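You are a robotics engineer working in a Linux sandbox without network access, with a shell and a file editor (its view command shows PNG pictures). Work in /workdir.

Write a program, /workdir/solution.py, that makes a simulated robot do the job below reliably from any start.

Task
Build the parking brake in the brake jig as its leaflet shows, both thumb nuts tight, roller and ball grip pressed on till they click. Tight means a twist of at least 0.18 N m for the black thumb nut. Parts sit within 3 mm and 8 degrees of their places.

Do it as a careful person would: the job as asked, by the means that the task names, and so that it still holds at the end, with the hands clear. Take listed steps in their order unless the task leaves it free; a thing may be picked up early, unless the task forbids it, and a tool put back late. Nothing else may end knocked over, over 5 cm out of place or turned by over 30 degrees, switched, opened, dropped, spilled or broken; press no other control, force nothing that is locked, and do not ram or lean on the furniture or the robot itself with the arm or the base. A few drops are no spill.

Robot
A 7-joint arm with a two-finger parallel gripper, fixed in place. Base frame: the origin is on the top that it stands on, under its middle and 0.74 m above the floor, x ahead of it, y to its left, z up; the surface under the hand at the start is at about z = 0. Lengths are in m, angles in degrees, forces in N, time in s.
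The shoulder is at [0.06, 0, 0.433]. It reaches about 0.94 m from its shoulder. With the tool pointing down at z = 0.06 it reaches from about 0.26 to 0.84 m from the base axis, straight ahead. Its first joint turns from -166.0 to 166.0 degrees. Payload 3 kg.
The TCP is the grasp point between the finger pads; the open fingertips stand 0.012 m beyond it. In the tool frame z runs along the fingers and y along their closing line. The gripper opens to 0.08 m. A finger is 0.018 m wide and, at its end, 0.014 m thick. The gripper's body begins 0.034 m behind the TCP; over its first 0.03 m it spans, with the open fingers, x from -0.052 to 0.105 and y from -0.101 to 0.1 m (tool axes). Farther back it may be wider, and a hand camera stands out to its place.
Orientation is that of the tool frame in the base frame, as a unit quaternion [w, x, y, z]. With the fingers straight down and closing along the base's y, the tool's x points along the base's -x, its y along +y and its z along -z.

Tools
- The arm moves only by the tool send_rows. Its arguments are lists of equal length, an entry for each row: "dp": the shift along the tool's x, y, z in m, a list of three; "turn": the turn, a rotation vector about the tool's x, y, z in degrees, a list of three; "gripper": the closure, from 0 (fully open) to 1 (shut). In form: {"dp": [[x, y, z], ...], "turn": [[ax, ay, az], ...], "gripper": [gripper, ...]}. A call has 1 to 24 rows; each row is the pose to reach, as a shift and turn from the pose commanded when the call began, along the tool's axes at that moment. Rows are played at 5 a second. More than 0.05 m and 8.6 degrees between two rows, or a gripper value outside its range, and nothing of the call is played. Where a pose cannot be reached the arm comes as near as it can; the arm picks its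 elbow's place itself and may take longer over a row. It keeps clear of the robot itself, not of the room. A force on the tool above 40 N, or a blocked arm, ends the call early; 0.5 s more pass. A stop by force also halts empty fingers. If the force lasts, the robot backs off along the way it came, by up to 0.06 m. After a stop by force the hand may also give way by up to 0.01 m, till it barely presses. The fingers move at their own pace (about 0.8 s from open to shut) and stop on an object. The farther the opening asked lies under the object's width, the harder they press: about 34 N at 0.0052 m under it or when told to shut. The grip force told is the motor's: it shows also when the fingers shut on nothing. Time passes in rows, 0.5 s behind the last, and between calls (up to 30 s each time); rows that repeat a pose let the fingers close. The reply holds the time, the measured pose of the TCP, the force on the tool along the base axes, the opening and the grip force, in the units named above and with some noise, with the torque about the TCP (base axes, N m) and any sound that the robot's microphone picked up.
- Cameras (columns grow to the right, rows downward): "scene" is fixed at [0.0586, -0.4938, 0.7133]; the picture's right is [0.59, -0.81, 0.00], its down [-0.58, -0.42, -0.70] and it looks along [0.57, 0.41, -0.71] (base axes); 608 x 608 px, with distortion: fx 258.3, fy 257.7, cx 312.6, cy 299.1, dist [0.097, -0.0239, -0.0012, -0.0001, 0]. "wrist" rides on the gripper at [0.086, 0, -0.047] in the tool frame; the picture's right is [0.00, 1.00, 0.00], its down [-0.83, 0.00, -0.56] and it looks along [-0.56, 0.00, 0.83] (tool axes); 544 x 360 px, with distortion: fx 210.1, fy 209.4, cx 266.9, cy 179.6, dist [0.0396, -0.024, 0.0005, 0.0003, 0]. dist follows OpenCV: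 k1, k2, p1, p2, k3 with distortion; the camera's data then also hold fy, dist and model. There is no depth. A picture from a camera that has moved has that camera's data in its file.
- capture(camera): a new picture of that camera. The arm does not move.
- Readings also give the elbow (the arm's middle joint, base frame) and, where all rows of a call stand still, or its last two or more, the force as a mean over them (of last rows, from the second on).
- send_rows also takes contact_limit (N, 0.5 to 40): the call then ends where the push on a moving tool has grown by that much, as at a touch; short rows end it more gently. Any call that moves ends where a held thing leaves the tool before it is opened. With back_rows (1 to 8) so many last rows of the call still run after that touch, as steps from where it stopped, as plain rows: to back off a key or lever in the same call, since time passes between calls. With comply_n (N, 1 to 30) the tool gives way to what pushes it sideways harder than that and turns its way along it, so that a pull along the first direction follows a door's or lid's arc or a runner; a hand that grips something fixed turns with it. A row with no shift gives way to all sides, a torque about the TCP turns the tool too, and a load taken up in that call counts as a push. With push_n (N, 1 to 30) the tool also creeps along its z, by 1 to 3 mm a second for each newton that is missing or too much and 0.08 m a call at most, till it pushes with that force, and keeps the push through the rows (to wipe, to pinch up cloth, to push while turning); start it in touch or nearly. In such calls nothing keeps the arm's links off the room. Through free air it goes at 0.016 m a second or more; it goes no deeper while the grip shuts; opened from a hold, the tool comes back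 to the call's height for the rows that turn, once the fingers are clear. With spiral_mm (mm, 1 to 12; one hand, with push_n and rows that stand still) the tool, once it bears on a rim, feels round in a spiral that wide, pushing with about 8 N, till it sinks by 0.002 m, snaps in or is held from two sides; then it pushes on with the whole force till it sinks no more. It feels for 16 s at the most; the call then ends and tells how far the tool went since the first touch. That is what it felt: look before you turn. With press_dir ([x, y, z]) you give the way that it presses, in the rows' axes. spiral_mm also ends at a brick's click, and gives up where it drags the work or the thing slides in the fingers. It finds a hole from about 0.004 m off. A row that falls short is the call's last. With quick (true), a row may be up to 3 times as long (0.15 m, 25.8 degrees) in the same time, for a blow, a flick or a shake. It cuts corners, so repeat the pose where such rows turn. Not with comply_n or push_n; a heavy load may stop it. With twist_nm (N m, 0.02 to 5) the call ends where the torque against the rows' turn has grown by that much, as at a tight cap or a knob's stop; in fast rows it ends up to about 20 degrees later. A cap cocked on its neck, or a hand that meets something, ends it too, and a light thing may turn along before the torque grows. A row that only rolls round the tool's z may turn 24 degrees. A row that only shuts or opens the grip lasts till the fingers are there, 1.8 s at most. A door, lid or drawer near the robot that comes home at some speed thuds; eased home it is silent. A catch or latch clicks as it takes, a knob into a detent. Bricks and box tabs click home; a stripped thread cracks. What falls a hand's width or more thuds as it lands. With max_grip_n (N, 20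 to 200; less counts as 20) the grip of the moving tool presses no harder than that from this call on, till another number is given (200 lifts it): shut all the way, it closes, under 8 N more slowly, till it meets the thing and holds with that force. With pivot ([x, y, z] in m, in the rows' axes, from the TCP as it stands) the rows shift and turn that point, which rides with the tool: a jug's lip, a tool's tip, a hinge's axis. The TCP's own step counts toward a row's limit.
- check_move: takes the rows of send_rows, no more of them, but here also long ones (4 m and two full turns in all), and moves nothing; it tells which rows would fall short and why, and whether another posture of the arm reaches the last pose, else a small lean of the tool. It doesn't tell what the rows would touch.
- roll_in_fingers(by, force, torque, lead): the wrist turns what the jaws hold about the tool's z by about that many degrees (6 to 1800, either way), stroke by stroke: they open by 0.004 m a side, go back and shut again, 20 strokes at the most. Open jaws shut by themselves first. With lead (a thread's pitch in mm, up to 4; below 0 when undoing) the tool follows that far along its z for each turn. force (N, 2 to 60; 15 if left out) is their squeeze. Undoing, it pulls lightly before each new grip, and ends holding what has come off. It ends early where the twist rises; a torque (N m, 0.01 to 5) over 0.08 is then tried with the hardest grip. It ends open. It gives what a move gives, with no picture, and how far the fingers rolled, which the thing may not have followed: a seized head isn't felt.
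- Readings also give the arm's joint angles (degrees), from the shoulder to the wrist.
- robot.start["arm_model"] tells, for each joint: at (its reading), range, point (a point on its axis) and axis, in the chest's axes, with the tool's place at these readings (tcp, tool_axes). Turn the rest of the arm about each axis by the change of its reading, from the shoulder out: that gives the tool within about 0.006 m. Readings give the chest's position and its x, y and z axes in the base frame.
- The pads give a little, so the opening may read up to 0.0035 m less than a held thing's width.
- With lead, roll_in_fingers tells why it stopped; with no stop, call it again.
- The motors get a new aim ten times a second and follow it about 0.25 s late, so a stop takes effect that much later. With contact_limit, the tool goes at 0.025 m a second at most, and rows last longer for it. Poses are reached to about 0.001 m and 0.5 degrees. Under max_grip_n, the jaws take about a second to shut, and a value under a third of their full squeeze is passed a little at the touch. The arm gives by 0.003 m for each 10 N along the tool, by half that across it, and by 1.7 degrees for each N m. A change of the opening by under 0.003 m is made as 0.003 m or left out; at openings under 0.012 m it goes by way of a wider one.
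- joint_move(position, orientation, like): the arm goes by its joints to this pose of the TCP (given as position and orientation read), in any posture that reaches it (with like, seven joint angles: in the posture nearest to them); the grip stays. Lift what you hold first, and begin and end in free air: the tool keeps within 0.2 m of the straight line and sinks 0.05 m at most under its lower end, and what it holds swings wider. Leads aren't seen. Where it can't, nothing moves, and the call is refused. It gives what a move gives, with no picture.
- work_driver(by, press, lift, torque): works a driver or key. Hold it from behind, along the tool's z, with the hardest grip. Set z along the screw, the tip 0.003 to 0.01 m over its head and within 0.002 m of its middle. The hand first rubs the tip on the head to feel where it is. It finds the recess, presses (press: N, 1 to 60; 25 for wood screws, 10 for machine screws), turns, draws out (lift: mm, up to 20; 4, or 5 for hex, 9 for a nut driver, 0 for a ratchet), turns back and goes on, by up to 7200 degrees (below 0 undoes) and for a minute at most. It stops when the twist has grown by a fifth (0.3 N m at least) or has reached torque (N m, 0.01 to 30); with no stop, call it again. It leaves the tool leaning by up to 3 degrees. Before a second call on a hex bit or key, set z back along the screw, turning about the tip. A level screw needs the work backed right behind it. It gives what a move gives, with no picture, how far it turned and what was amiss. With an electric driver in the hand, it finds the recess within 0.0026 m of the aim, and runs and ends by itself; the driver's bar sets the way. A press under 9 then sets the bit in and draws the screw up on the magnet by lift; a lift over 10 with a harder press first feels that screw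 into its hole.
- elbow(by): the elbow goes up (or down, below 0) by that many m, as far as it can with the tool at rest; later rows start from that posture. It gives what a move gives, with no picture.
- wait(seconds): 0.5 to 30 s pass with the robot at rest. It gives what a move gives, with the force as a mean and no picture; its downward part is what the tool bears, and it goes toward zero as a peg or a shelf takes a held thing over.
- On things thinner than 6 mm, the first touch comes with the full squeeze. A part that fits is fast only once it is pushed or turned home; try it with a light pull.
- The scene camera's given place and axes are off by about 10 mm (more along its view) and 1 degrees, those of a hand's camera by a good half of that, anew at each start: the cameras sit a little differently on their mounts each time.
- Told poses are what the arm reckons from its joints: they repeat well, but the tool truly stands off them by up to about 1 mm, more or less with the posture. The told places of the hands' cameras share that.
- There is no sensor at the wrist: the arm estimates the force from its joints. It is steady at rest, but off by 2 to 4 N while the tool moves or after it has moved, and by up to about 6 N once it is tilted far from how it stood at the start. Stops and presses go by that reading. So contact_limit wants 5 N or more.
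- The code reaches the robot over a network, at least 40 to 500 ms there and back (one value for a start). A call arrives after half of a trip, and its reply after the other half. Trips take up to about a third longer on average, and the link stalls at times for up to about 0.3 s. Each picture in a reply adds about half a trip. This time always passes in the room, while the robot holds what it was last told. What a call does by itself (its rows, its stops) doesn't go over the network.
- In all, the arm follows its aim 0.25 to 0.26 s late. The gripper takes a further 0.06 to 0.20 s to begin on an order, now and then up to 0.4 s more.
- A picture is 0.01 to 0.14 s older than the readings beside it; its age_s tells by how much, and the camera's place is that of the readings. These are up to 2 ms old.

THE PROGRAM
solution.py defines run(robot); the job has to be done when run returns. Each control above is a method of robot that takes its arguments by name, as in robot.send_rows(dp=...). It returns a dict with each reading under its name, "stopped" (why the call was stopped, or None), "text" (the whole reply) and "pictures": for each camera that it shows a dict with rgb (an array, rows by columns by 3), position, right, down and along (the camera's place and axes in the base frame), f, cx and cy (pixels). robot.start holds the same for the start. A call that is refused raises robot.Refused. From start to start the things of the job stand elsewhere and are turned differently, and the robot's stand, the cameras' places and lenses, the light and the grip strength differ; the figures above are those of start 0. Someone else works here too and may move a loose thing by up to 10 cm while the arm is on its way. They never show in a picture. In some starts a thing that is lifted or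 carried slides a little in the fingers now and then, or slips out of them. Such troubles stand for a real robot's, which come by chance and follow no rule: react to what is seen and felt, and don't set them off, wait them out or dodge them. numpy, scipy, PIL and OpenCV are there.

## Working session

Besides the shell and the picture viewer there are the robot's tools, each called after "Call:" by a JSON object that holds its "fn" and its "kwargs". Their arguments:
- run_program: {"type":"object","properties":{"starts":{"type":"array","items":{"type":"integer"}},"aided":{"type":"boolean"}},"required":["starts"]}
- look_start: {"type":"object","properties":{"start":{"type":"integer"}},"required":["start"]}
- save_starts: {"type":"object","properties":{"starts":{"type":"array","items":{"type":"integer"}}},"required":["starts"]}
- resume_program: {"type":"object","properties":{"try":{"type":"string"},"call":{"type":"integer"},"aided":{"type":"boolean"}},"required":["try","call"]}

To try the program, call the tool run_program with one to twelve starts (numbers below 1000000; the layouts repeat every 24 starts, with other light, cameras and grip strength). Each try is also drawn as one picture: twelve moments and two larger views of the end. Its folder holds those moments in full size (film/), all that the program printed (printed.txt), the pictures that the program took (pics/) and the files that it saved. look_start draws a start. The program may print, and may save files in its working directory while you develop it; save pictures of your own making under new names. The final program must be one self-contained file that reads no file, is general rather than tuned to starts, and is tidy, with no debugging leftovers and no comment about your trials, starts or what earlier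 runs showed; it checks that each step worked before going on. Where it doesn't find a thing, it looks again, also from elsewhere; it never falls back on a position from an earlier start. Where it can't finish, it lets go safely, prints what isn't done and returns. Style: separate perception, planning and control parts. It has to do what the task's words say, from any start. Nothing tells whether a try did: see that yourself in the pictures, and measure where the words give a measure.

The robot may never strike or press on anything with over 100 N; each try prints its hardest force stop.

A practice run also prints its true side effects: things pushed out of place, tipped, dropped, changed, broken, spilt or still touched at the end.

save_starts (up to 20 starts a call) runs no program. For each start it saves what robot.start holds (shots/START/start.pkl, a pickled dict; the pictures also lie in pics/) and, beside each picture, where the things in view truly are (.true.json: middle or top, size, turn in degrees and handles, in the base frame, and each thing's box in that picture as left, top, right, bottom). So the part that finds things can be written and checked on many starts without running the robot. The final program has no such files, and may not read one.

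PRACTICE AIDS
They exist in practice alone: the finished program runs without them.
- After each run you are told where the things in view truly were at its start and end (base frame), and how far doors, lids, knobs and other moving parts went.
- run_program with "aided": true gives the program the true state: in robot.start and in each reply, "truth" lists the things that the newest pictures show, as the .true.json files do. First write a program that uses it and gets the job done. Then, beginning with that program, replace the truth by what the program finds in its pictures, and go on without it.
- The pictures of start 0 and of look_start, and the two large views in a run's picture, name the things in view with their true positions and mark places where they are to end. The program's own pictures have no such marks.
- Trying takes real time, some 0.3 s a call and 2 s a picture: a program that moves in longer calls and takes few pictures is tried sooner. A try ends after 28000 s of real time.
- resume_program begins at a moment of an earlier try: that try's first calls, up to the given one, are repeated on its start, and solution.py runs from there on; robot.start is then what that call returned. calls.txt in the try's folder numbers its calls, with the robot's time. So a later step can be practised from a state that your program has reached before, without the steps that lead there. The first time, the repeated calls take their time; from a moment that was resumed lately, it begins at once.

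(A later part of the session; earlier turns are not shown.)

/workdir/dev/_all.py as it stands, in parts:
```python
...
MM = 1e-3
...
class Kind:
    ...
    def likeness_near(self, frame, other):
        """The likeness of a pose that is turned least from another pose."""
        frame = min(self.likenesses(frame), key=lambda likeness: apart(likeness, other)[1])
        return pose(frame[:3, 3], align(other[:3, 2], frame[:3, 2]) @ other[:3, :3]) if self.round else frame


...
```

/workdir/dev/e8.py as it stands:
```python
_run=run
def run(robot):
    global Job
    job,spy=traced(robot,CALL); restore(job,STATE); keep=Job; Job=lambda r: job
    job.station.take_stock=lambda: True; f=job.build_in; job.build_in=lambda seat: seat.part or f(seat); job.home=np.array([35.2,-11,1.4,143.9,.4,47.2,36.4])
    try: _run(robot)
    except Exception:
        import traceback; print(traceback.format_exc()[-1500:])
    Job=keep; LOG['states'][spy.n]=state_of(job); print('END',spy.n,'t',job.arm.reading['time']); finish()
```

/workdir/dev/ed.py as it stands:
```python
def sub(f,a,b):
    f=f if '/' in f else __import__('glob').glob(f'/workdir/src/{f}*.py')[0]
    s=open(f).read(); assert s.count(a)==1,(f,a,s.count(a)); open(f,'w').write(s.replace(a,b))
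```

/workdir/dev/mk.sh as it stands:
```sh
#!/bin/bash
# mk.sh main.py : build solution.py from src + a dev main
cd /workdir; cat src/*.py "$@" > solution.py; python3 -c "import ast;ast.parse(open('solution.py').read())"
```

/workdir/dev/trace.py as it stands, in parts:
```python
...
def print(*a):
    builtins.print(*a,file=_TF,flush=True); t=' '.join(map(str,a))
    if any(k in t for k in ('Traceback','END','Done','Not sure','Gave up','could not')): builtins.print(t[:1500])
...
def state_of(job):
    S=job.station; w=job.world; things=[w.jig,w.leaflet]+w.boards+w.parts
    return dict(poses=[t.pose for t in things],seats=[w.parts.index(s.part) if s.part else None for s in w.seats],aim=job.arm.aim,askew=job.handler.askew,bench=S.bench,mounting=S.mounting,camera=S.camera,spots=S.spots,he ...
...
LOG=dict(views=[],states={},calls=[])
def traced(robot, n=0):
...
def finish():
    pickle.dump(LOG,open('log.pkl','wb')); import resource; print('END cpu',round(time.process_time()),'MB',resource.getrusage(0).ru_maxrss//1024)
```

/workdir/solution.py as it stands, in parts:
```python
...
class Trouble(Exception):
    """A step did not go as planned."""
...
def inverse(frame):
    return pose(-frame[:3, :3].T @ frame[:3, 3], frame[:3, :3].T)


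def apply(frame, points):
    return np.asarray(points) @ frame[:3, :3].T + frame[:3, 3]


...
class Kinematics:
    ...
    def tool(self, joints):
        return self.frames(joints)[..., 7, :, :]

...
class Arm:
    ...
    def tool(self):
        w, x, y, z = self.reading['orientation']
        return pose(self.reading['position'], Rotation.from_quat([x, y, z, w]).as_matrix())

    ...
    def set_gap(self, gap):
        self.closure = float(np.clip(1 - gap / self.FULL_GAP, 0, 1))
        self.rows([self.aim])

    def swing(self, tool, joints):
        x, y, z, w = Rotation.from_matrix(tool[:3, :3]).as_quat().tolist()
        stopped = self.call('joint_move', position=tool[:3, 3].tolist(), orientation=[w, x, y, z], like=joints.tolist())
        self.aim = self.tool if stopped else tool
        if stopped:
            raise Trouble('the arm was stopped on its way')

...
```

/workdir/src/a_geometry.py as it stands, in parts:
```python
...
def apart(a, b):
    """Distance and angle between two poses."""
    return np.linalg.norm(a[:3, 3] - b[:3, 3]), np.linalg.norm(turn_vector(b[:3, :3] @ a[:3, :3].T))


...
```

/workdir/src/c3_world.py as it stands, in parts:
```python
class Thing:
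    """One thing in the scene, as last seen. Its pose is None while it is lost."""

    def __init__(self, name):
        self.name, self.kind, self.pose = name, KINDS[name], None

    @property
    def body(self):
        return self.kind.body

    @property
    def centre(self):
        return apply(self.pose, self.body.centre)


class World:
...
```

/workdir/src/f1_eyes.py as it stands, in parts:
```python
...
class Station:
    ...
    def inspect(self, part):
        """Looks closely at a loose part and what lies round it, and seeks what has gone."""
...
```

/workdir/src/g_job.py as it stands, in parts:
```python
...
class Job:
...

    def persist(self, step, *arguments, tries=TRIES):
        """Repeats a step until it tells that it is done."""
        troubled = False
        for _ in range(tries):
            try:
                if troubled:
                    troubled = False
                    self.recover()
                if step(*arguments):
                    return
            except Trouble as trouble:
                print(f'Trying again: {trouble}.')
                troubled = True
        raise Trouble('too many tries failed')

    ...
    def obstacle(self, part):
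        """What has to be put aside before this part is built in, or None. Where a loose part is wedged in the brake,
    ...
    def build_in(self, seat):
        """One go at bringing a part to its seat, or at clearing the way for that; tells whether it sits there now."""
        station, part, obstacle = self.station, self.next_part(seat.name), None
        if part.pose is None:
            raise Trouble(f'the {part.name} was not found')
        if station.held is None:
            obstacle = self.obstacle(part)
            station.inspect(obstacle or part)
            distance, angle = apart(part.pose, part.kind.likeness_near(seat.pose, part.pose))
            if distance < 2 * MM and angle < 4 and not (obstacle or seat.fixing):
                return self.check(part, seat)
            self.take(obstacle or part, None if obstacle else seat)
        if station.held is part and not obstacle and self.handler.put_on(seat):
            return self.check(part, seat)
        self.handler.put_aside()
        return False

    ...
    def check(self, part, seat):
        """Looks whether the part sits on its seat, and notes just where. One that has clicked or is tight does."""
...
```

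```bash
cd /workdir/dev && cat > /tmp/e.py <<'EOF'
from ed import sub
sub('g_', """            obstacle = self.obstacle(part)
            station.inspect(obstacle or part)
            distance, angle = apart(part.pose, part.kind.likeness_near(seat.pose, part.pose))
            if distance < 2 * MM and angle < 4 and not (obstacle or seat.fixing):
                return self.check(part, seat)
""", """            obstacle = self.obstacle(part)
            station.inspect(obstacle or part)
            if not obstacle and seat.bears(part):
                return self.check(part, seat)
""")
sub('b2', """    @property
    def pose(self):
        return self.place()
""", """    @property
    def pose(self):
        return self.place()

    def bears(self, part):
        \"\"\"Whether a part that needs no fixing lies here already.\"\"\"
        distance, angle = apart(part.pose, part.kind.likeness_near(self.pose, part.pose))
        return distance < 2 * MM and angle < 4 and not self.fixing
""")
sub('g_', "def persist(self, step, *arguments, tries=TRIES):", "def persist(self, step, tries=TRIES):")
sub('g_', "if step(*arguments):", "if step():")
sub('/workdir/dev/e8.py', " f=job.build_in; job.build_in=lambda seat: seat.part or f(seat);", "")
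EOF
PYTHONPATH=. python3 /tmp/e.py; cat ../src/d2_room.py; grep -n "DROP\|Trying again\|Gave\|!!\|NO GRIP\|PINCH" ../runs/029_start249/trace.txt | tail -40
```

```text
# ======================================================================================================================
# Planning: room for the hand, and ways through it
# ======================================================================================================================

class Room:
    """How much room the hand, the arm and a held part have among some things (body, pose) and over the bench."""
    PALM_MARGIN, ARM_MARGIN, PLENTY = 3 * MM, 8 * MM, 0.03

    def __init__(self, things, floor=0.0):
        self.things, self.floor = things, floor
        self.large = [(solid, inverse(frame)) for body, frame in things for solid in body.solids if solid.large]
        points = np.vstack([apply(frame, body.surface) for body, frame in things])
        self.points = points[points[:, 2] > 0.5 * MM]
        self.tree = cKDTree(self.points)

    def from_large(self, points, near=0.06):
        """The distance of points from the bench and from the large solids."""
        room, flat = points[..., 2] - self.floor, points.reshape(-1, 3)
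        middle = (flat.min(0) + flat.max(0)) / 2
        for solid, back in self.large:
            if solid.distance(apply(back, middle)) < np.linalg.norm(flat.max(0) - middle) + near:
                room = np.minimum(room, solid.distance(apply(back, points)))
        return room

    def for_points(self, points):
        return np.minimum(self.from_large(points), self.tree.query(points, distance_upper_bound=0.12)[0])

    def for_hand(self, tools, gaps):
        return in_batches(self._for_hand, tools, np.broadcast_to(gaps, len(tools)), size=100)

    def _for_hand(self, tools, gaps):
        axes, places = tools[:, :3, :3], tools[:, None, :3, 3]
        tips = FINGER.corners + gaps[:, None, None] / 2 * EY
        tips = np.concatenate([tips, tips * (1, -1, 1)], 1) @ axes.transpose(0, 2, 1) + places
        palms = PALM.corners @ axes.transpose(0, 2, 1) + places
        room = np.minimum(self.from_large(tips).min(1), self.from_large(palms).min(1) - self.PALM_MARGIN)
        corners = np.concatenate([tips, palms], 1).reshape(-1, 3)
        near = np.all((self.points > corners.min(0) - self.PLENTY) & (self.points < corners.max(0) + self.PLENTY), 1)
        local = (axes.transpose(0, 2, 1) @ self.points[near].T - (places @ axes).transpose(0, 2, 1)).astype(np.float32)
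        return np.minimum(room, hand_distance(*local.swapaxes(0, 1), gaps, self.PALM_MARGIN))

    def for_arm(self, kinematics, joints):
        return (self.for_points(kinematics.spheres(joints)) - kinematics.SPHERES[:, 4]).min(-1) - self.ARM_MARGIN

    def for_part(self, body, frames):
        points = body.surface[::1 + len(body.surface) // 150]
        return self.for_points(points @ frames[:, :3, :3].transpose(0, 2, 1) + frames[:, None, :3, 3]).min(1)

    def for_load(self, kind, frames):
        """The room round a part that is drawn out of its place, up to a few mm; below 0 where it would catch."""
        axes, places = frames[:, :3, :3], frames[:, None, :3, 3]
        skins = kind.body.surface[::1 + len(kind.body.surface) // 150] @ axes.transpose(0, 2, 1) + places
        near = np.all((self.points > skins.min((0, 1)) - 5 * MM) & (self.points < skins.max((0, 1)) + 5 * MM), 1)
        depths = kind.distances[kind.grid.cells((self.points[near] - places) @ axes)]
        return np.minimum(self.from_large(skins).min(1), depths.min(1, initial=4 * MM))


def hand_distance(x, y, z, gaps, palm_margin):
    """How near sets of points, each in the frame of its tool, come to the hand; up to Room.PLENTY."""
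    room, y = np.full(len(x), Room.PLENTY), np.abs(y)
    for body, ys, margin in ((FINGER, y - gaps[:, None].astype(np.float32) / 2, 0), (PALM, y, palm_margin)):
        for solid in body.solids:
            boxed = np.zeros(x.shape, np.float32)
            for values, low, high in zip((x, ys, z), solid.corners.min(0).tolist(), solid.corners.max(0).tolist()):
                np.maximum(boxed, np.abs(values - (low + high) / 2) - (high - low) / 2, out=boxed)
            rows, columns = np.divmod(np.flatnonzero(boxed < np.maximum(room + margin, 1 * MM)[:, None]), max(x.shape[1], 1))
            points = np.c_[x[rows, columns], ys[rows, columns], z[rows, columns]]
            np.minimum.at(room, rows, solid.distance(points) - margin)
    return room


class Pilot:
    """Plans the arm's postures, its ways and its viewpoints."""
    TRAVEL_WEIGHTS = np.array([1.0, 1.0, 0.7, 0.7, 0.5, 0.5, 0.35]) / 90
    BERTH, HOMES = 0.018, ((5, 145, 30), (-20, 140, 60), (-25, 158, 47))

    def __init__(self, start):
        self.kinematics = Kinematics(start)

    def travel(self, a, b):
        return np.linalg.norm((a - b) * self.TRAVEL_WEIGHTS, axis=-1)

    def postures(self, room, tools, rise=0.0):
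        """Joint angles for tool poses, and their awkwardness; infinite where the arm can't get there. They are chosen
        so that the tool can also rise from there."""
        def rated(wrists):
            postures = kinematics.solve(tools, wrists)
            costs = kinematics.awkwardness(postures)
            if rise:
                costs = (costs + np.minimum(kinematics.awkwardness(kinematics.solve(shifted(tools, rise * EZ), wrists)), 8)) / 2
            return postures, costs

        kinematics, rows = self.kinematics, np.arange(len(tools))
        if not len(tools):
            return np.zeros((0, 7)), np.zeros(0)
        coarse = rated(np.tile(np.arange(kinematics.low[6] + 4, kinematics.high[6], 9), (len(tools), 1)))
        fine = rated(np.nan_to_num(coarse[0][rows, coarse[1].argmin(1), 6:]) + np.array([-4.5, -3, -1.5, 1.5, 3, 4.5]))
        postures, costs = (np.concatenate(pair, 1) for pair in zip(coarse, fine))
        joints, best = np.zeros((len(tools), 7)), np.full(len(tools), np.inf)
        for column in np.argsort(costs, 1).T[[0, 6, 9, 12, 15]]:
            open_ = np.flatnonzero((best == np.inf) & (costs[rows, column] < np.inf))
            if len(open_):
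                open_ = open_[room.for_arm(kinematics, postures[open_, column[open_]]) > 0]
                joints[open_], best[open_] = postures[open_, column[open_]], costs[open_, column[open_]]
        return joints, best

    def follow(self, room, joints, tools):
        """The posture after the tool has gone through these poses, or None if the arm can't follow."""
        for tool in tools:
            before, joints = joints, self.kinematics.solve_near(tool, joints, 3)
            if joints is None or np.abs(joints - before).max() > 25 or room.for_arm(self.kinematics, joints) < 0:
                return None
        return joints

    def clearance(self, room, joints, gap, load):
        """The room left in some postures; load is a held body with its pose in the tool, or None."""
        tools = self.kinematics.tool(joints)
        free = np.minimum(room.for_hand(tools, gap), room.for_arm(self.kinematics, joints))
        return np.minimum(free, room.for_part(load[0], tools @ load[1])) if load else free

    def way_is_free(self, room, start, goal, gap, load):
        """Whether an even turn of the joints keeps clear; near its ends, the way may be as tight as they are."""
        joints = np.linspace(start, goal, 4 + int(np.abs(goal - start).max() / 2.5))
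        free, places = self.clearance(room, joints, gap, load), self.kinematics.tool(joints)[:, :3, 3]
        gone = np.cumsum(np.r_[0, np.linalg.norm(np.diff(places, axis=0), axis=1) + 1 * MM])
        wanted = np.minimum(free[0] + 0.06 * gone, free[-1] + 0.06 * (gone[-1] - gone)) - 1.5 * MM
        return np.all(free >= np.minimum(wanted, self.BERTH))

    def postures_above(self, joints):
        """Postures in which the tool stands higher than in this one, and that are no more twisted."""
        kinematics, tool = self.kinematics, self.kinematics.tool(joints)
        outward = (tool[:3, 3] - kinematics.shoulder) * (1, 1, 0)
        bearing, excess = np.degrees(np.arctan2(outward[1], outward[0])), np.linalg.norm(outward) - 0.5
        shifts = [rise * EZ - np.clip(excess, -rise, rise / 2) * unit(outward) for rise in (0.04, 0.09, 0.17)]
        shifts += [rise * EZ for rise in (0.05, 0.12, 0.2) if excess < 0]
        lifted = [kinematics.solve_near(shifted(tool, shift), joints, 15) for shift in shifts]
        lifted = [posture for posture in lifted if posture is not None
                  and kinematics.is_easy(posture, 168) >= kinematics.is_easy(joints, 168)]
        return lifted + [joints - (0, 8, 0, 0, 0, 0, 0)] + [np.r_[bearing, shoulder, 0, elbow, 0, wrist, joints[6]]
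                                                            for shoulder, elbow, wrist in self.HOMES]

    def route(self, room, start, goal, gap, load=None, trail=()):
        """Postures that lead from start to goal by the shortest free way, or None. The trail of postures that the arm
        came by may serve to get out of a corner."""
        if self.way_is_free(room, start, goal, gap, load):
            return [goal]
        stops = np.array([start, goal, *trail] + [posture for joints in (start, goal, (start + goal) / 2)
                                                  for posture in self.postures_above(joints)])
        free = self.clearance(room, stops, gap, load)
        stops = stops[(np.arange(len(stops)) < 2) | (free > np.clip(free[:2].min() + 3 * MM, 6 * MM, self.BERTH))]
        lengths, checked = self.travel(stops[:, None], stops) + 0.2, set()
        lengths[0, 1] = np.inf
        for _ in range(70):
            before, path = dijkstra(lengths, indices=0, return_predecessors=True)[1], [1]
            while path[0] > 0:
                path.insert(0, before[path[0]])
            if path[0] < 0:
                break
            legs = [leg for leg in zip(path, path[1:]) if leg not in checked]
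            if not legs:
                return list(stops[path[1:]])
            checked.add(legs[0])
            if not self.way_is_free(room, *stops[list(legs[0])], gap, load):
                lengths[legs[0]] = lengths[legs[0][::-1]] = np.inf
        return None

    def viewpoints(self, room, target, distances, leans, gap):
        """Postures in which the camera looks at the target, leaning so far from the vertical: joints, eyes, costs."""
        aim = CAMERA[:3, :3] @ unit((0, -0.12, 1))
        choices = list(itertools.product(range(len(distances)), range(len(leans)), range(0, 360, 30)))
        axes = np.array([turn(EZ, yaw) @ DOWN @ turn(EY, angle_between(aim, EZ) - leans[k]) for _, k, yaw in choices])
        eyes = target - np.array([distances[k] for k, _, _ in choices])[:, None] * (axes @ aim)
        tools = np.array([pose(eye - rotation @ CAMERA[:3, 3], rotation) for eye, rotation in zip(eyes, axes)])
        free = room.for_hand(tools, gap) > self.BERTH
        joints, costs = self.postures(room, tools[free])
        costs += np.array([0.6 * near + 0.35 * lean for near, lean, _ in choices])[free] + 2 * (joints[:, 3] > 161)
        good = (costs < np.inf) & self.kinematics.is_easy(joints, 168)
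        return joints[good], eyes[free][good], costs[good]
48:#265 DROP shoe arm at [-121.  -67.   76.]
49:Trying again: a part slipped out of the fingers.
67:Trying again: a part slipped out of the fingers.
78:#389 DROP mount at [-5. 27. 71.]
79:Trying again: a part slipped out of the fingers.
121:#518 DROP bush at [-146.   83.  107.]
122:Trying again: a part slipped out of the fingers.
149:#606 DROP lever at [-73.  56.  93.]
150:Trying again: a part slipped out of the fingers.
204:#765 DROP link at [325.   7. 137.]
206:Trying again: a part slipped out of the fingers.
243:#881 DROP collar at [ 15.  13. 111.]
244:Trying again: a part slipped out of the fingers.
251:    NO GRIP
252:Trying again: the hand has no room to take the collar.
257:    NO GRIP
258:Trying again: the hand has no room to take the collar.
263:    NO GRIP
264:Trying again: the hand has no room to take the collar.
269:    NO GRIP
270:Trying again: the hand has no room to take the collar.
275:    NO GRIP
276:Trying again: the hand has no room to take the collar.
281:    NO GRIP
282:Trying again: the hand has no room to take the collar.
287:    NO GRIP
288:Trying again: the hand has no room to take the collar.
293:    NO GRIP
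294:Trying again: the hand has no room to take the collar.
299:    NO GRIP
300:Trying again: the hand has no room to take the collar.
305:    NO GRIP
306:Trying again: the hand has no room to take the collar.
311:    NO GRIP
312:Trying again: the hand has no room to take the collar.
317:    NO GRIP
318:Trying again: the hand has no room to take the collar.
323:    NO GRIP
324:Trying again: the hand has no room to take the collar.
325:Gave up: too many tries failed. Not done: collar, collar, cover, thumb nut, thumb nut, roller, ball grip.
```

```bash
cd /workdir/dev && cat > e11.py <<'EOF'
# stress main: lets go of parts over the jig, to practise the recovery
_run=run
def run(robot):
    global Job
    job,spy=traced(robot); keep=Job; Job=lambda r: job
    S,arm=job.station,job.arm; swing=arm.swing; done=set(); rng=np.random.default_rng(int(abs(robot.start['position'][0])*1e5)+robot.start['pictures']['wrist']['rgb'][::7,::7].sum()%1000)
    def dropping(tool,joints):
        if S.held and S.held not in done and np.linalg.norm((tool[:3,3]-job.world.jig.centre)[:2])<0.11 and S.held.name not in ('mount',):
            done.add(S.held)
            if rng.random()<(0.35 if S.held.name in ('bush','lever','shoe arm') else 0.7):
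                q=arm.joints+rng.uniform(0.8,1)*(joints-arm.joints); swing(S.pilot.kinematics.tool(q),q)
                print(f"#{spy.n} DROP {S.held.name} at {(apply(inverse(job.world.jig.pose),arm.tool[:3,3])*1000).round()}")
                arm.set_gap(min(arm.gap+0.02,0.08)); arm.set_gap(0); raise Trouble('a part slipped out of the fingers')
        swing(tool,joints)
    arm.swing=dropping
    try: _run(robot)
    except Exception:
        import traceback; print(traceback.format_exc()[-1500:])
    Job=keep; LOG['states'][spy.n]=state_of(job); print('END',spy.n,'t',job.arm.reading['time']); finish()
EOF
./mk.sh dev/trace.py dev/e11.py && cd .. && python3 -c "import solution" && python3 -m pyflakes solution.py 2>&1 | head; df -h /workdir | tail -1
```

```text
python3.13: No module named pyflakes
/dev/vda        252G  6.2G   75G   8% /
```

Call:
{"fn": "run_program", "kwargs": {"starts": [242,245,253,254,258,259,260], "aided": true}}

```text
start 242: the program ran to its end; ended at 3488 s after 1803 calls; force stops 1, the hardest at 40 N; side effects: none; picture: runs/030_start242/film.png
truly, at the start (base frame, m): studded brake mount middle [0.264, 0.155, 0.03], turned 172.0 degrees; flanged bronze bush middle [0.524, -0.152, 0.021], turned 175.0 degrees; white nylon collar middle [0.495, -0.273, 0.024], turned -77.0 degrees; flanged bronze bush middle [0.582, -0.097, 0.021], turned 38.0 degrees; white nylon collar middle [0.548, -0.261, 0.024], turned -77.0 degrees; long blue brake lever middle [0.406, -0.103, 0.026], turned 90.0 degrees; silver shoe arm middle [0.369, 0.214, 0.04], turned 147.0 degrees; orange toggle link middle [0.516, -0.371, 0.022], turned -77.0 degrees; grey brake cover middle [0.584, -0.355, 0.021], turned -77.0 degrees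; black thumb nut middle [0.488, -0.039, 0.022], turned 26.0 degrees; black thumb nut middle [0.79, -0.114, 0.008], turned -69.0 degrees; red ball grip middle [0.668, -0.259, 0.025], turned -30.0 degrees; fluted shoe roller middle [0.596, -0.283, 0.021], turned 116.0 degrees; first brake kitting board middle [0.365, 0.085, 0.012], turned -38.0 degrees; brake leaflet middle [0.696, 0.14, 0.133], turned -44.0 degrees
truly, at the end (base frame, m): studded brake mount middle [0.529, -0.094, 0.039], turned -45.0 degrees; white nylon collar middle [0.497, -0.088, 0.041], turned -144.0 degrees; long blue brake lever middle [0.494, -0.054, 0.037], turned 95.0 degrees; silver shoe arm middle [0.516, -0.155, 0.048], turned -126.0 degrees; orange toggle link middle [0.506, -0.137, 0.039], turned 107.0 degrees; grey brake cover middle [0.511, -0.113, 0.049], turned -45.0 degrees; black thumb nut middle [0.497, -0.087, 0.06], turned -72.0 degrees; black thumb nut middle [0.536, -0.127, 0.06], turned -47.0 degrees; red ball grip middle [0.488, 0.008, 0.054], turned 46.0 degrees; fluted shoe roller middle [0.494, -0.185, 0.058], turned -121.0 degrees; first brake kitting board middle [0.365, 0.085, 0.012], turned -38.0 degrees; brake leaflet middle [0.702, 0.156, 0.133], turned -48.0 degrees
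Done: the brake is built.
END 1803 t 3487.7
END cpu 390 MB 604

start 245: the program ran to its end; ended at 4609 s after 2283 calls; force stops 0; side effects: none; picture: runs/030_start245/film.png
truly, at the start (base frame, m): studded brake mount middle [0.269, 0.283, 0.033], turned 146.0 degrees; flanged bronze bush middle [0.202, -0.127, 0.021], turned 3.0 degrees; white nylon collar middle [0.144, -0.277, 0.024], turned -108.0 degrees; flanged bronze bush middle [0.3, 0.084, 0.017], turned 69.0 degrees; white nylon collar middle [0.196, -0.294, 0.024], turned -108.0 degrees; long blue brake lever middle [0.415, 0.012, 0.012], turned -162.0 degrees; silver shoe arm middle [0.259, -0.095, 0.037], turned 65.0 degrees; orange toggle link middle [0.111, -0.372, 0.022], turned -108.0 degrees; grey brake cover middle [0.178, -0.393, 0.021], turned -108.0 degrees; black thumb nut middle [0.393, -0.466, 0.008], turned -35.0 degrees; black thumb nut middle [0.441, -0.331, 0.008], turned -80.0 degrees; red ball grip middle [0.237, -0.357, 0.025], turned 137.0 degrees; fluted shoe roller middle [0.421, -0.093, 0.011], turned -115.0 degrees; brake leaflet middle [0.64, -0.126, 0.133], turned -84.0 degrees; first brake kitting board middle [0.324, 0.146, 0.012], turned -112.0 degrees
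truly, at the end (base frame, m): studded brake mount middle [0.309, -0.14, 0.039], turned -89.0 degrees; white nylon collar middle [0.29, -0.113, 0.041], turned 111.0 degrees; white nylon collar middle [0.076, 0.39, 0.006], turned -9.0 degrees; long blue brake lever middle [0.312, -0.086, 0.037], turned 51.0 degrees; silver shoe arm middle [0.257, -0.174, 0.048], turned -170.0 degrees; orange toggle link middle [0.263, -0.154, 0.039], turned -117.0 degrees; black thumb nut middle [0.393, -0.466, 0.008], turned -35.0 degrees; black thumb nut middle [0.441, -0.331, 0.008], turned -80.0 degrees; red ball grip middle [0.237, -0.357, 0.025], turned 137.0 degrees; fluted shoe roller middle [0.421, -0.093, 0.011], turned -115.0 degrees; first brake kitting board middle [0.324, 0.146, 0.012], turned -112.0 degrees
Gave up: too many tries failed. Not done: collar, cover, thumb nut, thumb nut, roller, ball grip.
END 2283 t 4609.0
END cpu 487 MB 415

start 253: the program ran to its end; ended at 4117 s after 2070 calls; force stops 0; side effects: none; picture: runs/030_start253/film.png
truly, at the start (base frame, m): studded brake mount middle [0.27, -0.012, 0.035], turned 55.0 degrees; flanged bronze bush middle [0.196, 0.086, 0.007], turned 41.0 degrees; white nylon collar middle [0.53, -0.403, 0.024], turned -10.0 degrees; flanged bronze bush middle [0.525, -0.06, 0.021], turned -106.0 degrees; white nylon collar middle [0.539, -0.349, 0.024], turned -10.0 degrees; long blue brake lever middle [0.527, 0.131, 0.018], turned -150.0 degrees; silver shoe arm middle [0.387, -0.186, 0.023], turned -103.0 degrees; orange toggle link middle [0.628, -0.422, 0.022], turned -10.0 degrees; grey brake cover middle [0.64, -0.353, 0.021], turned -10.0 degrees; black thumb nut middle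 [0.443, -0.017, 0.022], turned -79.0 degrees; black thumb nut middle [0.685, -0.066, 0.008], turned -153.0 degrees; red ball grip middle [0.509, -0.1, 0.031], turned -146.0 degrees; fluted shoe roller middle [0.612, -0.009, 0.011], turned -114.0 degrees; first brake kitting board middle [0.346, 0.071, 0.012], turned -45.0 degrees; brake leaflet middle [0.776, 0.158, 0.133], turned -42.0 degrees
truly, at the end (base frame, m): studded brake mount middle [0.529, -0.094, 0.039], turned -46.0 degrees; long blue brake lever middle [0.494, -0.054, 0.037], turned 95.0 degrees; silver shoe arm middle [0.515, -0.155, 0.048], turned -126.0 degrees; orange toggle link middle [0.505, -0.137, 0.039], turned -75.0 degrees; grey brake cover middle [0.511, -0.112, 0.049], turned -47.0 degrees; black thumb nut middle [0.536, -0.127, 0.06], turned 125.0 degrees; black thumb nut middle [0.497, -0.087, 0.06], turned -85.0 degrees; red ball grip middle [0.489, 0.008, 0.054], turned -93.0 degrees; fluted shoe roller middle [0.493, -0.185, 0.058], turned 153.0 degrees; first brake kitting board middle [0.346, 0.071, 0.012], turned -45.0 degrees; brake leaflet middle [0.776, 0.158, 0.133], turned -42.0 degrees
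Done: the brake is built.
END 2070 t 4116.9
END cpu 501 MB 551

start 254: the program ran to its end; ended at 3251 s after 1401 calls; force stops 0; side effects: none; picture: runs/030_start254/film.png
truly, at the start (base frame, m): studded brake mount middle [0.405, 0.137, 0.025], turned 21.0 degrees; flanged bronze bush middle [0.508, 0.407, 0.007], turned -128.0 degrees; white nylon collar middle [0.546, 0.139, 0.024], turned -2.0 degrees; flanged bronze bush middle [0.031, 0.319, 0.007], turned 98.0 degrees; white nylon collar middle [0.549, 0.194, 0.024], turned -2.0 degrees; long blue brake lever middle [0.274, 0.457, 0.012], turned -176.0 degrees; silver shoe arm middle [0.235, 0.156, 0.023], turned 16.0 degrees; orange toggle link middle [0.646, 0.133, 0.022], turned -2.0 degrees; grey brake cover middle [0.649, 0.203, 0.021], turned -2.0 degrees; black thumb nut middle [0.513, 0.476, 0.008], turned 169.0 degrees; black thumb nut middle [0.396, 0.325, 0.022], turned 149.0 degrees; red ball grip middle [0.58, 0.463, 0.015], turned 79.0 degrees; fluted shoe roller middle [0.784, 0.254, 0.011], turned -13.0 degrees; second brake kitting board middle [0.62, 0.224, 0.012], turned -2.0 degrees
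truly, at the end (base frame, m): studded brake mount middle [0.441, 0.308, 0.039], turned -2.0 degrees; flanged bronze bush middle [0.413, 0.291, 0.029], turned 8.0 degrees; white nylon collar middle [0.413, 0.291, 0.041], turned -59.0 degrees; long blue brake lever middle [0.387, 0.312, 0.037], turned 141.0 degrees; silver shoe arm middle [0.474, 0.255, 0.048], turned -81.0 degrees; orange toggle link middle [0.455, 0.261, 0.039], turned -30.0 degrees; grey brake cover middle [0.44, 0.282, 0.049], turned -2.0 degrees; black thumb nut middle [0.49, 0.393, 0.008], turned -105.0 degrees; black thumb nut middle [0.413, 0.291, 0.06], turned 179.0 degrees; red ball grip middle [0.58, 0.463, 0.015], turned 79.0 degrees; fluted shoe roller middle [0.784, 0.254, 0.011], turned -13.0 degrees; second brake kitting board middle [0.62, 0.224, 0.012], turned -2.0 degrees; brake leaflet middle [0.374, 0.637, 0.133], turned 1.0 degrees; first brake kitting board middle [0.157, 0.267, 0.012], turned 17.0 degrees
Gave up: too many tries failed. Not done: thumb nut, roller, ball grip.
END 1401 t 3250.4
END cpu 422 MB 471

start 258: the program ran to its end; ended at 3373 s after 1704 calls; force stops 0; side effects: none; picture: runs/030_start258/film.png
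truly, at the start (base frame, m): studded brake mount middle [0.446, -0.047, 0.025], turned 79.0 degrees; flanged bronze bush middle [0.4, 0.066, 0.007], turned 120.0 degrees; white nylon collar middle [0.636, 0.154, 0.024], turned -1.0 degrees; flanged bronze bush middle [0.392, 0.182, 0.021], turned -41.0 degrees; white nylon collar middle [0.637, 0.209, 0.024], turned -1.0 degrees; long blue brake lever middle [0.471, 0.349, 0.022], turned 111.0 degrees; silver shoe arm middle [0.353, 0.436, 0.023], turned -42.0 degrees; orange toggle link middle [0.736, 0.15, 0.022], turned -1.0 degrees; grey brake cover middle [0.737, 0.22, 0.021], turned -1.0 degrees; black thumb nut middle [0.681, 0.278, 0.018], turned 71.0 degrees; black thumb nut middle [0.424, 0.24, 0.022], turned -34.0 degrees; red ball grip middle [0.587, 0.355, 0.015], turned -118.0 degrees; fluted shoe roller middle [0.747, 0.275, 0.021], turned -25.0 degrees; brake leaflet middle [0.401, 0.605, 0.133], turned 0.0 degrees; first brake kitting board middle [0.242, 0.284, 0.012], turned 0.0 degrees
truly, at the end (base frame, m): studded brake mount middle [0.49, 0.258, 0.039], turned -1.0 degrees; long blue brake lever middle [0.436, 0.261, 0.037], turned 140.0 degrees; silver shoe arm middle [0.524, 0.205, 0.048], turned -80.0 degrees; orange toggle link middle [0.504, 0.211, 0.039], turned -28.0 degrees; grey brake cover middle [0.49, 0.231, 0.049], turned -2.0 degrees; black thumb nut middle [0.518, 0.239, 0.06], turned 50.0 degrees; black thumb nut middle [0.462, 0.24, 0.06], turned -100.0 degrees; red ball grip middle [0.389, 0.301, 0.054], turned 32.0 degrees; fluted shoe roller middle [0.53, 0.168, 0.058], turned 94.0 degrees; brake leaflet middle [0.401, 0.605, 0.133], turned 0.0 degrees; first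 brake kitting board middle [0.242, 0.284, 0.012], turned 0.0 degrees
Done: the brake is built.
END 1704 t 3372.5
END cpu 336 MB 636

start 259: the program ran to its end; ended at 5931 s after 2805 calls; force stops 0; side effects: brake knob on the floor; picture: runs/030_start259/film.png
truly, at the start (base frame, m): studded brake mount middle [0.47, 0.084, 0.025], turned -102.0 degrees; flanged bronze bush middle [0.269, 0.11, 0.007], turned -79.0 degrees; white nylon collar middle [0.61, 0.142, 0.024], turned -22.0 degrees; flanged bronze bush middle [0.338, 0.074, 0.007], turned 131.0 degrees; white nylon collar middle [0.63, 0.193, 0.024], turned -22.0 degrees; long blue brake lever middle [0.299, 0.375, 0.016], turned 174.0 degrees; silver shoe arm middle [0.3, 0.26, 0.037], turned 7.0 degrees; orange toggle link middle [0.702, 0.103, 0.022], turned -22.0 degrees; grey brake cover middle [0.728, 0.168, 0.021], turned -22.0 degrees; black thumb nut middle [0.327, 0.426, 0.008], turned 142.0 degrees; black thumb nut middle [0.433, 0.198, 0.022], turned -155.0 degrees; red ball grip middle [0.685, 0.399, 0.015], turned 175.0 degrees; fluted shoe roller middle [0.498, 0.402, 0.011], turned -92.0 degrees
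truly, at the end (base frame, m): studded brake mount middle [0.491, 0.257, 0.039], turned -1.0 degrees; white nylon collar middle [0.463, 0.24, 0.041], turned -177.0 degrees; long blue brake lever middle [0.437, 0.262, 0.037], turned 140.0 degrees; silver shoe arm middle [0.524, 0.205, 0.048], turned -81.0 degrees; orange toggle link middle [0.504, 0.211, 0.039], turned -29.0 degrees; grey brake cover middle [0.491, 0.231, 0.049], turned -1.0 degrees; black thumb nut middle [0.519, 0.239, 0.06], turned -115.0 degrees; black thumb nut middle [0.463, 0.24, 0.06], turned 121.0 degrees; red ball grip middle [0.708, -1.436, -0.725], turned 128.0 degrees; fluted shoe roller middle [0.53, 0.167, 0.058], turned 123.0 degrees
Gave up: too many tries failed. Not done: ball grip.
END 2805 t 5931.0
END cpu 374 MB 607

start 260: the program ran to its end; ended at 4701 s after 2700 calls; force stops 1, the hardest at 40 N; side effects: none; picture: runs/030_start260/film.png
truly, at the start (base frame, m): studded brake mount middle [0.242, 0.108, 0.025], turned 45.0 degrees; flanged bronze bush middle [0.548, -0.028, 0.017], turned 33.0 degrees; white nylon collar middle [0.199, -0.093, 0.024], turned -135.0 degrees; flanged bronze bush middle [0.434, 0.247, 0.007], turned -129.0 degrees; white nylon collar middle [0.238, -0.132, 0.024], turned -135.0 degrees; long blue brake lever middle [0.581, 0.107, 0.022], turned -135.0 degrees; silver shoe arm middle [0.352, -0.07, 0.037], turned -119.0 degrees; orange toggle link middle [0.127, -0.163, 0.022], turned -135.0 degrees; grey brake cover middle [0.177, -0.212, 0.021], turned -135.0 degrees; black thumb nut middle [0.197, -0.38, 0.008], turned 131.0 degrees; black thumb nut middle [0.147, -0.304, 0.008], turned -69.0 degrees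; red ball grip middle [0.432, -0.209, 0.015], turned -21.0 degrees; fluted shoe roller middle [0.386, -0.301, 0.011], turned 146.0 degrees; first brake kitting board middle [0.577, 0.071, 0.012], turned -133.0 degrees; brake leaflet middle [0.671, -0.186, 0.133], turned -140.0 degrees
truly, at the end (base frame, m): 
Gave up: too many tries failed. Not done: bush, bush, lever, shoe arm, link, collar, collar, cover, thumb nut, thumb nut, roller, ball grip.
END 2700 t 4701.1
END cpu 553 MB 420
```

```bash
cd /workdir; for s in 242 245 253 254 258 259 260; do echo "== $s"; grep -n "DROP\|Trying again\|Gave\|!!\|obstacle\|review\|open \[\|NO GRIP\|PINCH\|MISSED" runs/030_start$s/trace.txt | grep -v "a part slipped out" | cut -c1-170 | awk 'NR<=42'; done
```

```text
== 242
2:    MISSED link score 0.00/0.00  
4:Trying again: the arm was stopped on its way.
21:    obstacle lever {}
31:    obstacle thumb nut {}
40:    obstacle bush {}
50:    obstacle bush {}
96:#435 DROP bush at [ 67. -12.  98.]
106:Trying again: the grip on the bush missed.
109:    MISSED bush score 0.00/0.00  err[56.65 -4.84 -0.16] tilt 0/0
191:#724 DROP collar at [ 83. -48. 129.]
196:#749 t1427 cpu227 review 
201:    open ['collar']
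209:#779 DROP collar at [ 74. -27. 130.]
215:#805 t1526 cpu240 review 
220:    open ['collar']
224:    grip PINCH lean 10 ways 1 1 w 18.6 cost 4.6 q[-34.  39.  13. 121.   7.  21.  -0.]
250:    grip PINCH lean 2 ways 1 1 w 11.1 cost 8.7 q[-15.  47.  -1. 107.   1.  24.  11.]
314:#1063 DROP thumb nut at [ -1.   2. 102.]
319:#1096 t2092 cpu304 review 
325:    open ['thumb nut']
360:    grip PINCH lean 43 ways 2 2 w 26.0 cost 4.8 q[ -22.   60.   10.  106.  -12.  -27. -184.]
373:#1317 DROP thumb nut at [ 62. -16. 104.]
452:#1700 DROP ball grip at [-48.  48. 101.]
== 245
16:    obstacle shoe arm {}
26:    obstacle bush {}
58:#270 DROP bush at [-31.  25.  98.]
102:#392 DROP lever at [-27.  32.  90.]
130:#482 DROP shoe arm at [ 55. -25.  87.]
135:#507 t1078 cpu144 review 
138:    open ['shoe arm']
167:#596 DROP collar at [13. 13. 99.]
172:#623 t1297 cpu165 review 
177:    open ['collar']
181:    grip PINCH lean 20 ways 1 1 w 18.8 cost 15.8 q[ -57.   21.   22.  161. -132.   26.  -46.]
230:#779 t1638 cpu215 review 
235:    open ['cover']
239:    grip PINCH lean 12 ways 2 2 w 58.4 cost 6.8 q[ -54.   20.    3.  171.  -54.    2. -127.]
273:Trying again: the cover did not go onto its seat.
279:#899 t1874 cpu233 review 
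284:    open ['link']
286:    obstacle collar {}
296:    obstacle collar {}
302:Trying again: the fingers met something beside the collar.
304:#957 t2000 cpu247 review 
308:    open ['link']
310:    obstacle collar {'collar': 1}
316:Trying again: the fingers met something beside the collar.
318:#984 t2051 cpu251 review 
322:    open ['link']
324:    obstacle shoe arm {'collar': 2}
334:    obstacle collar {'collar': 1}
335:    MISSED collar score 0.13/0.05  err[300.24 242.32  24.95] tilt 0/0
348:    obstacle link {}
351:    grip PINCH lean 27 ways 2 1 w 9.1 cost 9.0 q[-43.  22.  -0. 157.   2.  29. -89.]
389:    grip PINCH lean 10 ways 2 2 w 62.2 cost 4.0 q[  65.   24.    8.  164.   -8.    2. -154.]
407:    MISSED link score 0.00/0.00  err[ -0.3    0.97 -53.47] tilt 0/179
409:    MISSED link score 0.00/0.00  
410:Trying again: the link was not found.
414:    MISSED link score 0.00/0.00  
415:Trying again: the link was not found.
695:Gave up: too many tries failed. Not done: collar, cover, thumb nut, thumb nut, roller, ball grip.
== 253
16:    obstacle ball grip {}
26:    obstacle thumb nut {}
35:    obstacle bush {}
92:#355 DROP bush at [ 55. -23. 102.]
134:#483 DROP shoe arm at [ 49. -86. 108.]
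139:#512 t997 cpu137 review 
142:    open ['shoe arm']
146:    grip PINCH lean 17 ways 1 1 w 12.6 cost 9.8 q[-42.  28.  22. 148.  10.  16. -47.]
199:#681 DROP collar at [ 23.   3. 106.]
204:#706 t1375 cpu179 review 
209:    open ['collar']
213:    NO GRIP
214:Trying again: the hand has no room to take the collar.
216:#725 t1437 cpu216 review 
221:    open ['collar']
225:    NO GRIP
226:Trying again: the hand has no room to take the collar.
228:#744 t1496 cpu251 review 
233:    open ['collar']
235:    obstacle link {'collar': 2}
245:    obstacle collar {'collar': 1}
248:    NO GRIP
249:Trying again: the hand has no room to take the collar.
251:#791 t1611 cpu288 review 
255:    open ['link']
257:    obstacle shoe arm {'collar': 2}
267:    obstacle collar {'collar': 1}
270:    grip PINCH lean 11 ways 1 2 w 18.5 cost 8.3 q[ -43.   29.   21.  151.   -9.   -3. -195.]
329:#1000 DROP collar at [73. -6. 99.]
334:#1027 t2070 cpu334 review 
339:    open ['collar']
362:#1096 DROP cover at [ 32.  -2. 100.]
367:#1124 t2243 cpu343 review 
372:    open ['cover']
376:    grip PINCH lean 17 ways 2 1 w 8.2 cost 8.0 q[ -2.  28.  -3. 129.  -4.  40. -88.]
405:#1223 DROP thumb nut at [ 15.  -9. 105.]
410:#1325 t2619 cpu393 review 
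416:    open ['thumb nut']
428:    MISSED thumb nut score 0.00/0.00  err[  0.35  -0.72 -55.37] tilt 110/108
430:    MISSED thumb nut score 0.00/0.00  
431:Trying again: the thumb nut was not found.
503:#1757 DROP roller at [ 78. -39. 213.]
== 254
9:    MISSED bush score 0.09/0.13  
18:    obstacle thumb nut {}
49:#299 DROP bush at [  9.  22. 110.]
57:    grip PINCH lean 28 ways 1 1 w 12.2 cost 5.0 q[ 48.  40.  -8. 112. -13.  53.  52.]
81:    grip PINCH lean 13 ways 1 1 w 12.1 cost 3.2 q[ 69.  28.  19. 159.  -1.   4.  56.]
111:#540 DROP lever at [-26.  21.  96.]
138:#632 DROP shoe arm at [-26. -69. 124.]
143:#657 t1482 cpu193 review 
146:    open ['shoe arm']
185:#770 DROP collar at [ 84. -56. 129.]
191:#795 t1781 cpu221 review 
196:    open ['collar']
220:#864 DROP collar at [ 50.   6. 103.]
225:#889 t1989 cpu242 review 
230:    open ['collar']
264:#985 DROP cover at [41. -5. 99.]
269:#1010 t2246 cpu253 review 
274:    open ['cover']
297:#1082 DROP thumb nut at [ 16. -18. 104.]
302:#1107 t2448 cpu270 review 
308:    open ['thumb nut']
358:#1325 DROP thumb nut at [61. 35. 95.]
371:Trying again: there is no place to put the thumb nut down.
376:Trying again: there is no place to put the thumb nut down.
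381:Trying again: there is no place to put the thumb nut down.
386:Trying again: there is no place to put the thumb nut down.
391:Trying again: there is no place to put the thumb nut down.
396:Trying again: there is no place to put the thumb nut down.
401:Trying again: there is no place to put the thumb nut down.
406:Trying again: there is no place to put the thumb nut down.
411:Trying again: there is no place to put the thumb nut down.
416:Trying again: there is no place to put the thumb nut down.
421:Trying again: there is no place to put the thumb nut down.
426:Trying again: there is no place to put the thumb nut down.
431:Trying again: there is no place to put the thumb nut down.
436:Trying again: there is no place to put the thumb nut down.
441:Trying again: there is no place to put the thumb nut down.
446:Trying again: there is no place to put the thumb nut down.
451:Trying again: there is no place to put the thumb nut down.
456:Trying again: there is no place to put the thumb nut down.
461:Trying again: there is no place to put the thumb nut down.
466:Trying again: there is no place to put the thumb nut down.
== 258
16:    obstacle lever {}
26:    obstacle thumb nut {}
36:    obstacle bush {}
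67:#316 DROP bush at [-1. -9. 99.]
110:#439 DROP lever at [-23.  18.  97.]
127:#511 DROP shoe arm at [ 53. -13. 101.]
132:#542 t1097 cpu196 review 
135:    open ['shoe arm']
168:#645 DROP link at [ 55. -31. 127.]
173:#670 t1332 cpu216 review 
177:    open ['link']
181:    grip PINCH lean 27 ways 1 1 w 62.4 cost 4.7 q[  36.   30.   -9.  130.  -19.   43. -190.]
211:#769 DROP collar at [18. -4. 98.]
216:#794 t1570 cpu250 review 
221:    open ['collar']
225:    grip PINCH lean 4 ways 1 1 w 11.1 cost 8.7 q[  40.   41.   -1.  120.   -4.   16. -144.]
389:#1426 DROP roller at [ 64. -78. 128.]
429:#1548 DROP ball grip at [ 67. -67. 139.]
== 259
16:    obstacle thumb nut {}
63:#283 DROP bush at [-65. -15. 112.]
86:    grip PINCH lean 14 ways 1 1 w 20.9 cost 6.3 q[  64.   29.   -0.  139.   -5.   25. -101.]
99:#399 DROP lever at [ 12.   2. 106.]
157:#577 DROP collar at [  8.   5. 104.]
162:#602 t1392 cpu175 review 
167:    open ['collar']
171:    grip PINCH lean 22 ways 1 1 w 18.6 cost 8.4 q[  58.   29.  -25.  141.  -28.   21. -160.]
203:#720 t1668 cpu207 review 
208:    open ['collar']
216:#752 DROP collar at [ 66.  -2. 101.]
221:#778 t1811 cpu233 review 
226:    open ['collar']
258:#877 DROP cover at [24. -3. 99.]
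263:#902 t2081 cpu248 review 
268:    open ['cover']
272:    grip PINCH lean 7 ways 1 1 w 58.4 cost 5.0 q[  11.   27.    9.  155.   -6.   -7. -179.]
322:#1130 DROP thumb nut at [ 43.  31. 111.]
356:#1381 DROP roller at [ 53. -41. 182.]
362:    obstacle ball grip {}
365:    grip PINCH lean 24 ways 1 1 w 38.1 cost 8.8 q[  44.   55.  -11.   98.   -6.    5. -141.]
425:#1594 DROP ball grip at [ 58. -99. 141.]
431:    MISSED ball grip score 0.00/0.00  
434:    MISSED ball grip score 0.00/0.00  
435:Trying again: the ball grip was not found.
439:    MISSED ball grip score 0.00/0.00  
440:Trying again: the ball grip was not found.
444:    MISSED ball grip score 0.00/0.00  
445:Trying again: the ball grip was not found.
449:    MISSED ball grip score 0.00/0.00  
450:Trying again: the ball grip was not found.
454:    MISSED ball grip score 0.00/0.00  
455:Trying again: the ball grip was not found.
459:    MISSED ball grip score 0.00/0.00  
460:Trying again: the ball grip was not found.
464:    MISSED ball grip score 0.00/0.00  
465:Trying again: the ball grip was not found.
469:    MISSED ball grip score 0.00/0.00  
470:Trying again: the ball grip was not found.
474:    MISSED ball grip score 0.00/0.00  
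475:Trying again: the ball grip was not found.
479:    MISSED ball grip score 0.00/0.00  
== 260
16:    obstacle shoe arm {}
124:#435 DROP link at [-12.  60. 113.]
129:#460 t884 cpu173 review 
133:    open ['link']
157:#530 DROP collar at [ 85.  51. 123.]
162:#555 t1029 cpu191 review 
167:    open ['collar']
201:#652 DROP collar at [ 41.   3. 209.]
207:#741 t1340 cpu235 review 
212:    open ['collar']
237:#810 DROP cover at [ 25.  49. 118.]
242:#896 t1606 cpu267 review 
247:    open ['cover']
251:    grip PINCH lean 35 ways 2 1 w 58.2 cost 6.5 q[-12.  29.   2. 134.   4.  51. -65.]
253:Trying again: the grip on the cover missed.
255:#927 t1673 cpu280 review 
258:    open ['lever']
260:    obstacle collar {'cover': 1}
263:    MISSED link score 0.00/0.00  
268:Trying again: the fingers met something beside the collar.
271:    obstacle collar {'cover': 1, 'collar': 1}
281:    obstacle collar {'cover': 1}
287:Trying again: the fingers met something beside the collar.
290:    obstacle collar {'cover': 1, 'collar': 1}
296:Trying again: the fingers met something beside the collar.
299:    obstacle cover {'cover': 1, 'collar': 2}
302:    NO GRIP
303:Trying again: the hand has no room to take the cover.
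306:    obstacle shoe arm {'cover': 2, 'collar': 2}
312:Trying again: the fingers met something beside the shoe arm.
315:    obstacle shoe arm {'cover': 2, 'collar': 2, 'shoe arm': 1}
321:Trying again: the fingers met something beside the shoe arm.
324:    obstacle bush {'cover': 2, 'collar': 2, 'shoe arm': 2}
325:    MISSED bush score 0.00/0.00  
333:Trying again: the fingers met something beside the bush.
336:    obstacle lever {'cover': 2, 'collar': 2, 'shoe arm': 2, 'bush': 1}
345:    obstacle collar {'cover': 1, 'shoe arm': 1, 'bush': 1, 'collar': 1}
353:Trying again: the fingers met something beside the collar.
356:    obstacle cover {'cover': 1, 'shoe arm': 1, 'bush': 1, 'collar': 2}
359:    grip PINCH lean 1 ways 1 1 w 29.7 cost 6.9 q[ -3.  27.   1. 149.   1.   5. -44.]
365:    obstacle collar {'shoe arm': 1, 'bush': 1, 'collar': 1}
375:    obstacle shoe arm {'shoe arm': 1, 'bush': 1}
```

```bash
cd /workdir; head -20 runs/030_start242/trace.txt | cut -c1-300; cat dev/calls.py; cat dev/v1.py
```

```text
#0 t0 cpu5 take_stock 
    MISSED link score 0.00/0.00  
    #69 joint_move {} p[498.5 238.3 146.3] F[ 1.3  0.  -3.6] M[-0.02  0.    0.06] gap80.0 stops so far: 1, the hardest at 40 N / stopped: the force on the tool passed its limit at 40 N (the readings are from after the stop); the commanded pose is now the measured one
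Trying again: the arm was stopped on its way.
#69 t117 cpu26 recover 
#70 t118 cpu26 take_stock 
    saw link score 0.73/0.65 [ 207. -183.   21.] err[ 0.23  0.82 -0.6 ] tilt 0/0
    saw cover score 0.81/0.50 [ 244. -124.   21.] err[-0.11  0.33 -0.15] tilt 0/0
    saw collar score 0.58/0.41 [ 123. -128.   23.] err[ 0.06  0.6  -0.65] tilt 0/0
    saw collar score 0.51/0.43 [152. -82.  23.] err[ 0.73  1.18 -0.65] tilt 0/0
    saw lever score 0.53/0.48 [-60. -70.  26.] err[0.77 0.45 0.  ] tilt 0/0
    saw ball grip score 0.66/0.62 [235.   4.  26.] err[0.29 1.25 1.07] tilt 88/90
    saw bush score 0.63/0.62 [ 58. -22.  21.] err[ 0.39  0.53 -0.2 ] tilt 0/0
    saw bush score 0.53/0.52 [60. 58. 21.] err[ 0.17  1.01 -0.2 ] tilt 0/0
    saw mount score 0.62/0.22 [-343.   12.   31.] err[-0.06  0.76  0.76] tilt 8/8
    saw roller score 0.50/0.36 [202. -63.  21.] err[ 0.89  0.89 -0.25] tilt 91/89
    saw thumb nut score 0.79/0.33 [219. 193.   7.] err[ 0.25  1.6  -0.35] tilt 0/0
    saw thumb nut score 0.35/0.32 [-48.  33.  22.] err[ 0.08  1.18 -0.35] tilt 0/0
    saw shoe arm score 0.38/0.18 [-311.  128.   40.] err[ 0.17  1.3  -0.07] tilt 17/17
#220 t474 cpu161 build_in mount
import pickle,sys,numpy as np
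np.set_printoptions(suppress=True,linewidth=220,precision=2)
L=pickle.load(open(f'/workdir/runs/{sys.argv[1]}/log.pkl','rb'))
a,b=int(sys.argv[2]),int(sys.argv[3])
for c in L['calls']:
    if a<=c['n']<=b:
        r=c['r']; A=c['a']
        d={k:(np.round(np.array(v)[-1]*(1000 if k=='dp' else 1),2) if k in('dp','turn','gripper') else v) for k,v in A.items() if k not in('position','orientation','like','camera')}
        extra=' / '.join(l for l in r['text'].split('\n') if l.split(':')[0] not in ('time','position','orientation','force','moment','finger_gap','gripper_force','joint angles','elbow','chest position','chest axes','truth') and not l.startswith('joints allow'))
        print(c['n'],c['name'],f"t{r.get('time',0):.1f}",len(A.get('dp',[])),*[f'{k}={v}' for k,v in d.items()],'p',np.array(r.get('position',[0]))*1000,'F',np.array(r.get('force',[0])),f"gap {r.get('finger_gap',0)*1000:.1f} gf {r.get('gripper_force',0)}", extra[:int(sys.argv[4]) if len(sys.argv)>4 else 150] if c['name']!='capture' else '')
"""v1.py TRY n1 n2 .. : views nearest to those calls with the believed world drawn"""
from lib import *
G=load_try(sys.argv[1]); ims=[]
for n in sys.argv[2:]:
    m=min(G['views'],key=lambda m:abs(m['n']-int(n))); v=view_of(G,m); w=world_from(m['state'])
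    items=[(p.body,p.pose) for p in w.parts if p.pose is not None and p is not (w.parts[m['state']['held']] if m['state']['held'] is not None else None)]
    if m['state']['held'] is not None: items.append((w.parts[m['state']['held']].body,v.tool@m['state']['held_at']))
    z=float(os.environ.get('Z',1.2)); c=tuple(map(int,os.environ.get('C','0,0,544,360').split(',')))
    im=draw(v,items,scale=z,crop=c) if os.environ.get('D') else cv2.resize(bright(v.rgb[c[1]:c[3],c[0]:c[2]],1.4),None,fx=z,fy=z,interpolation=cv2.INTER_CUBIC)
    cv2.putText(im,f"{m['n']} {m['tags'][-1] if m['tags'] else ''}",(4,14),0,.5,(255,255,0),1); ims.append(im)
k=int(os.environ.get('K',2))
while len(ims)%k: ims.append(ims[0]*0)
cv2.imwrite('v/a.png',np.vstack([np.hstack(ims[i:i+k]) for i in range(0,len(ims),k)])[...,::-1])
```

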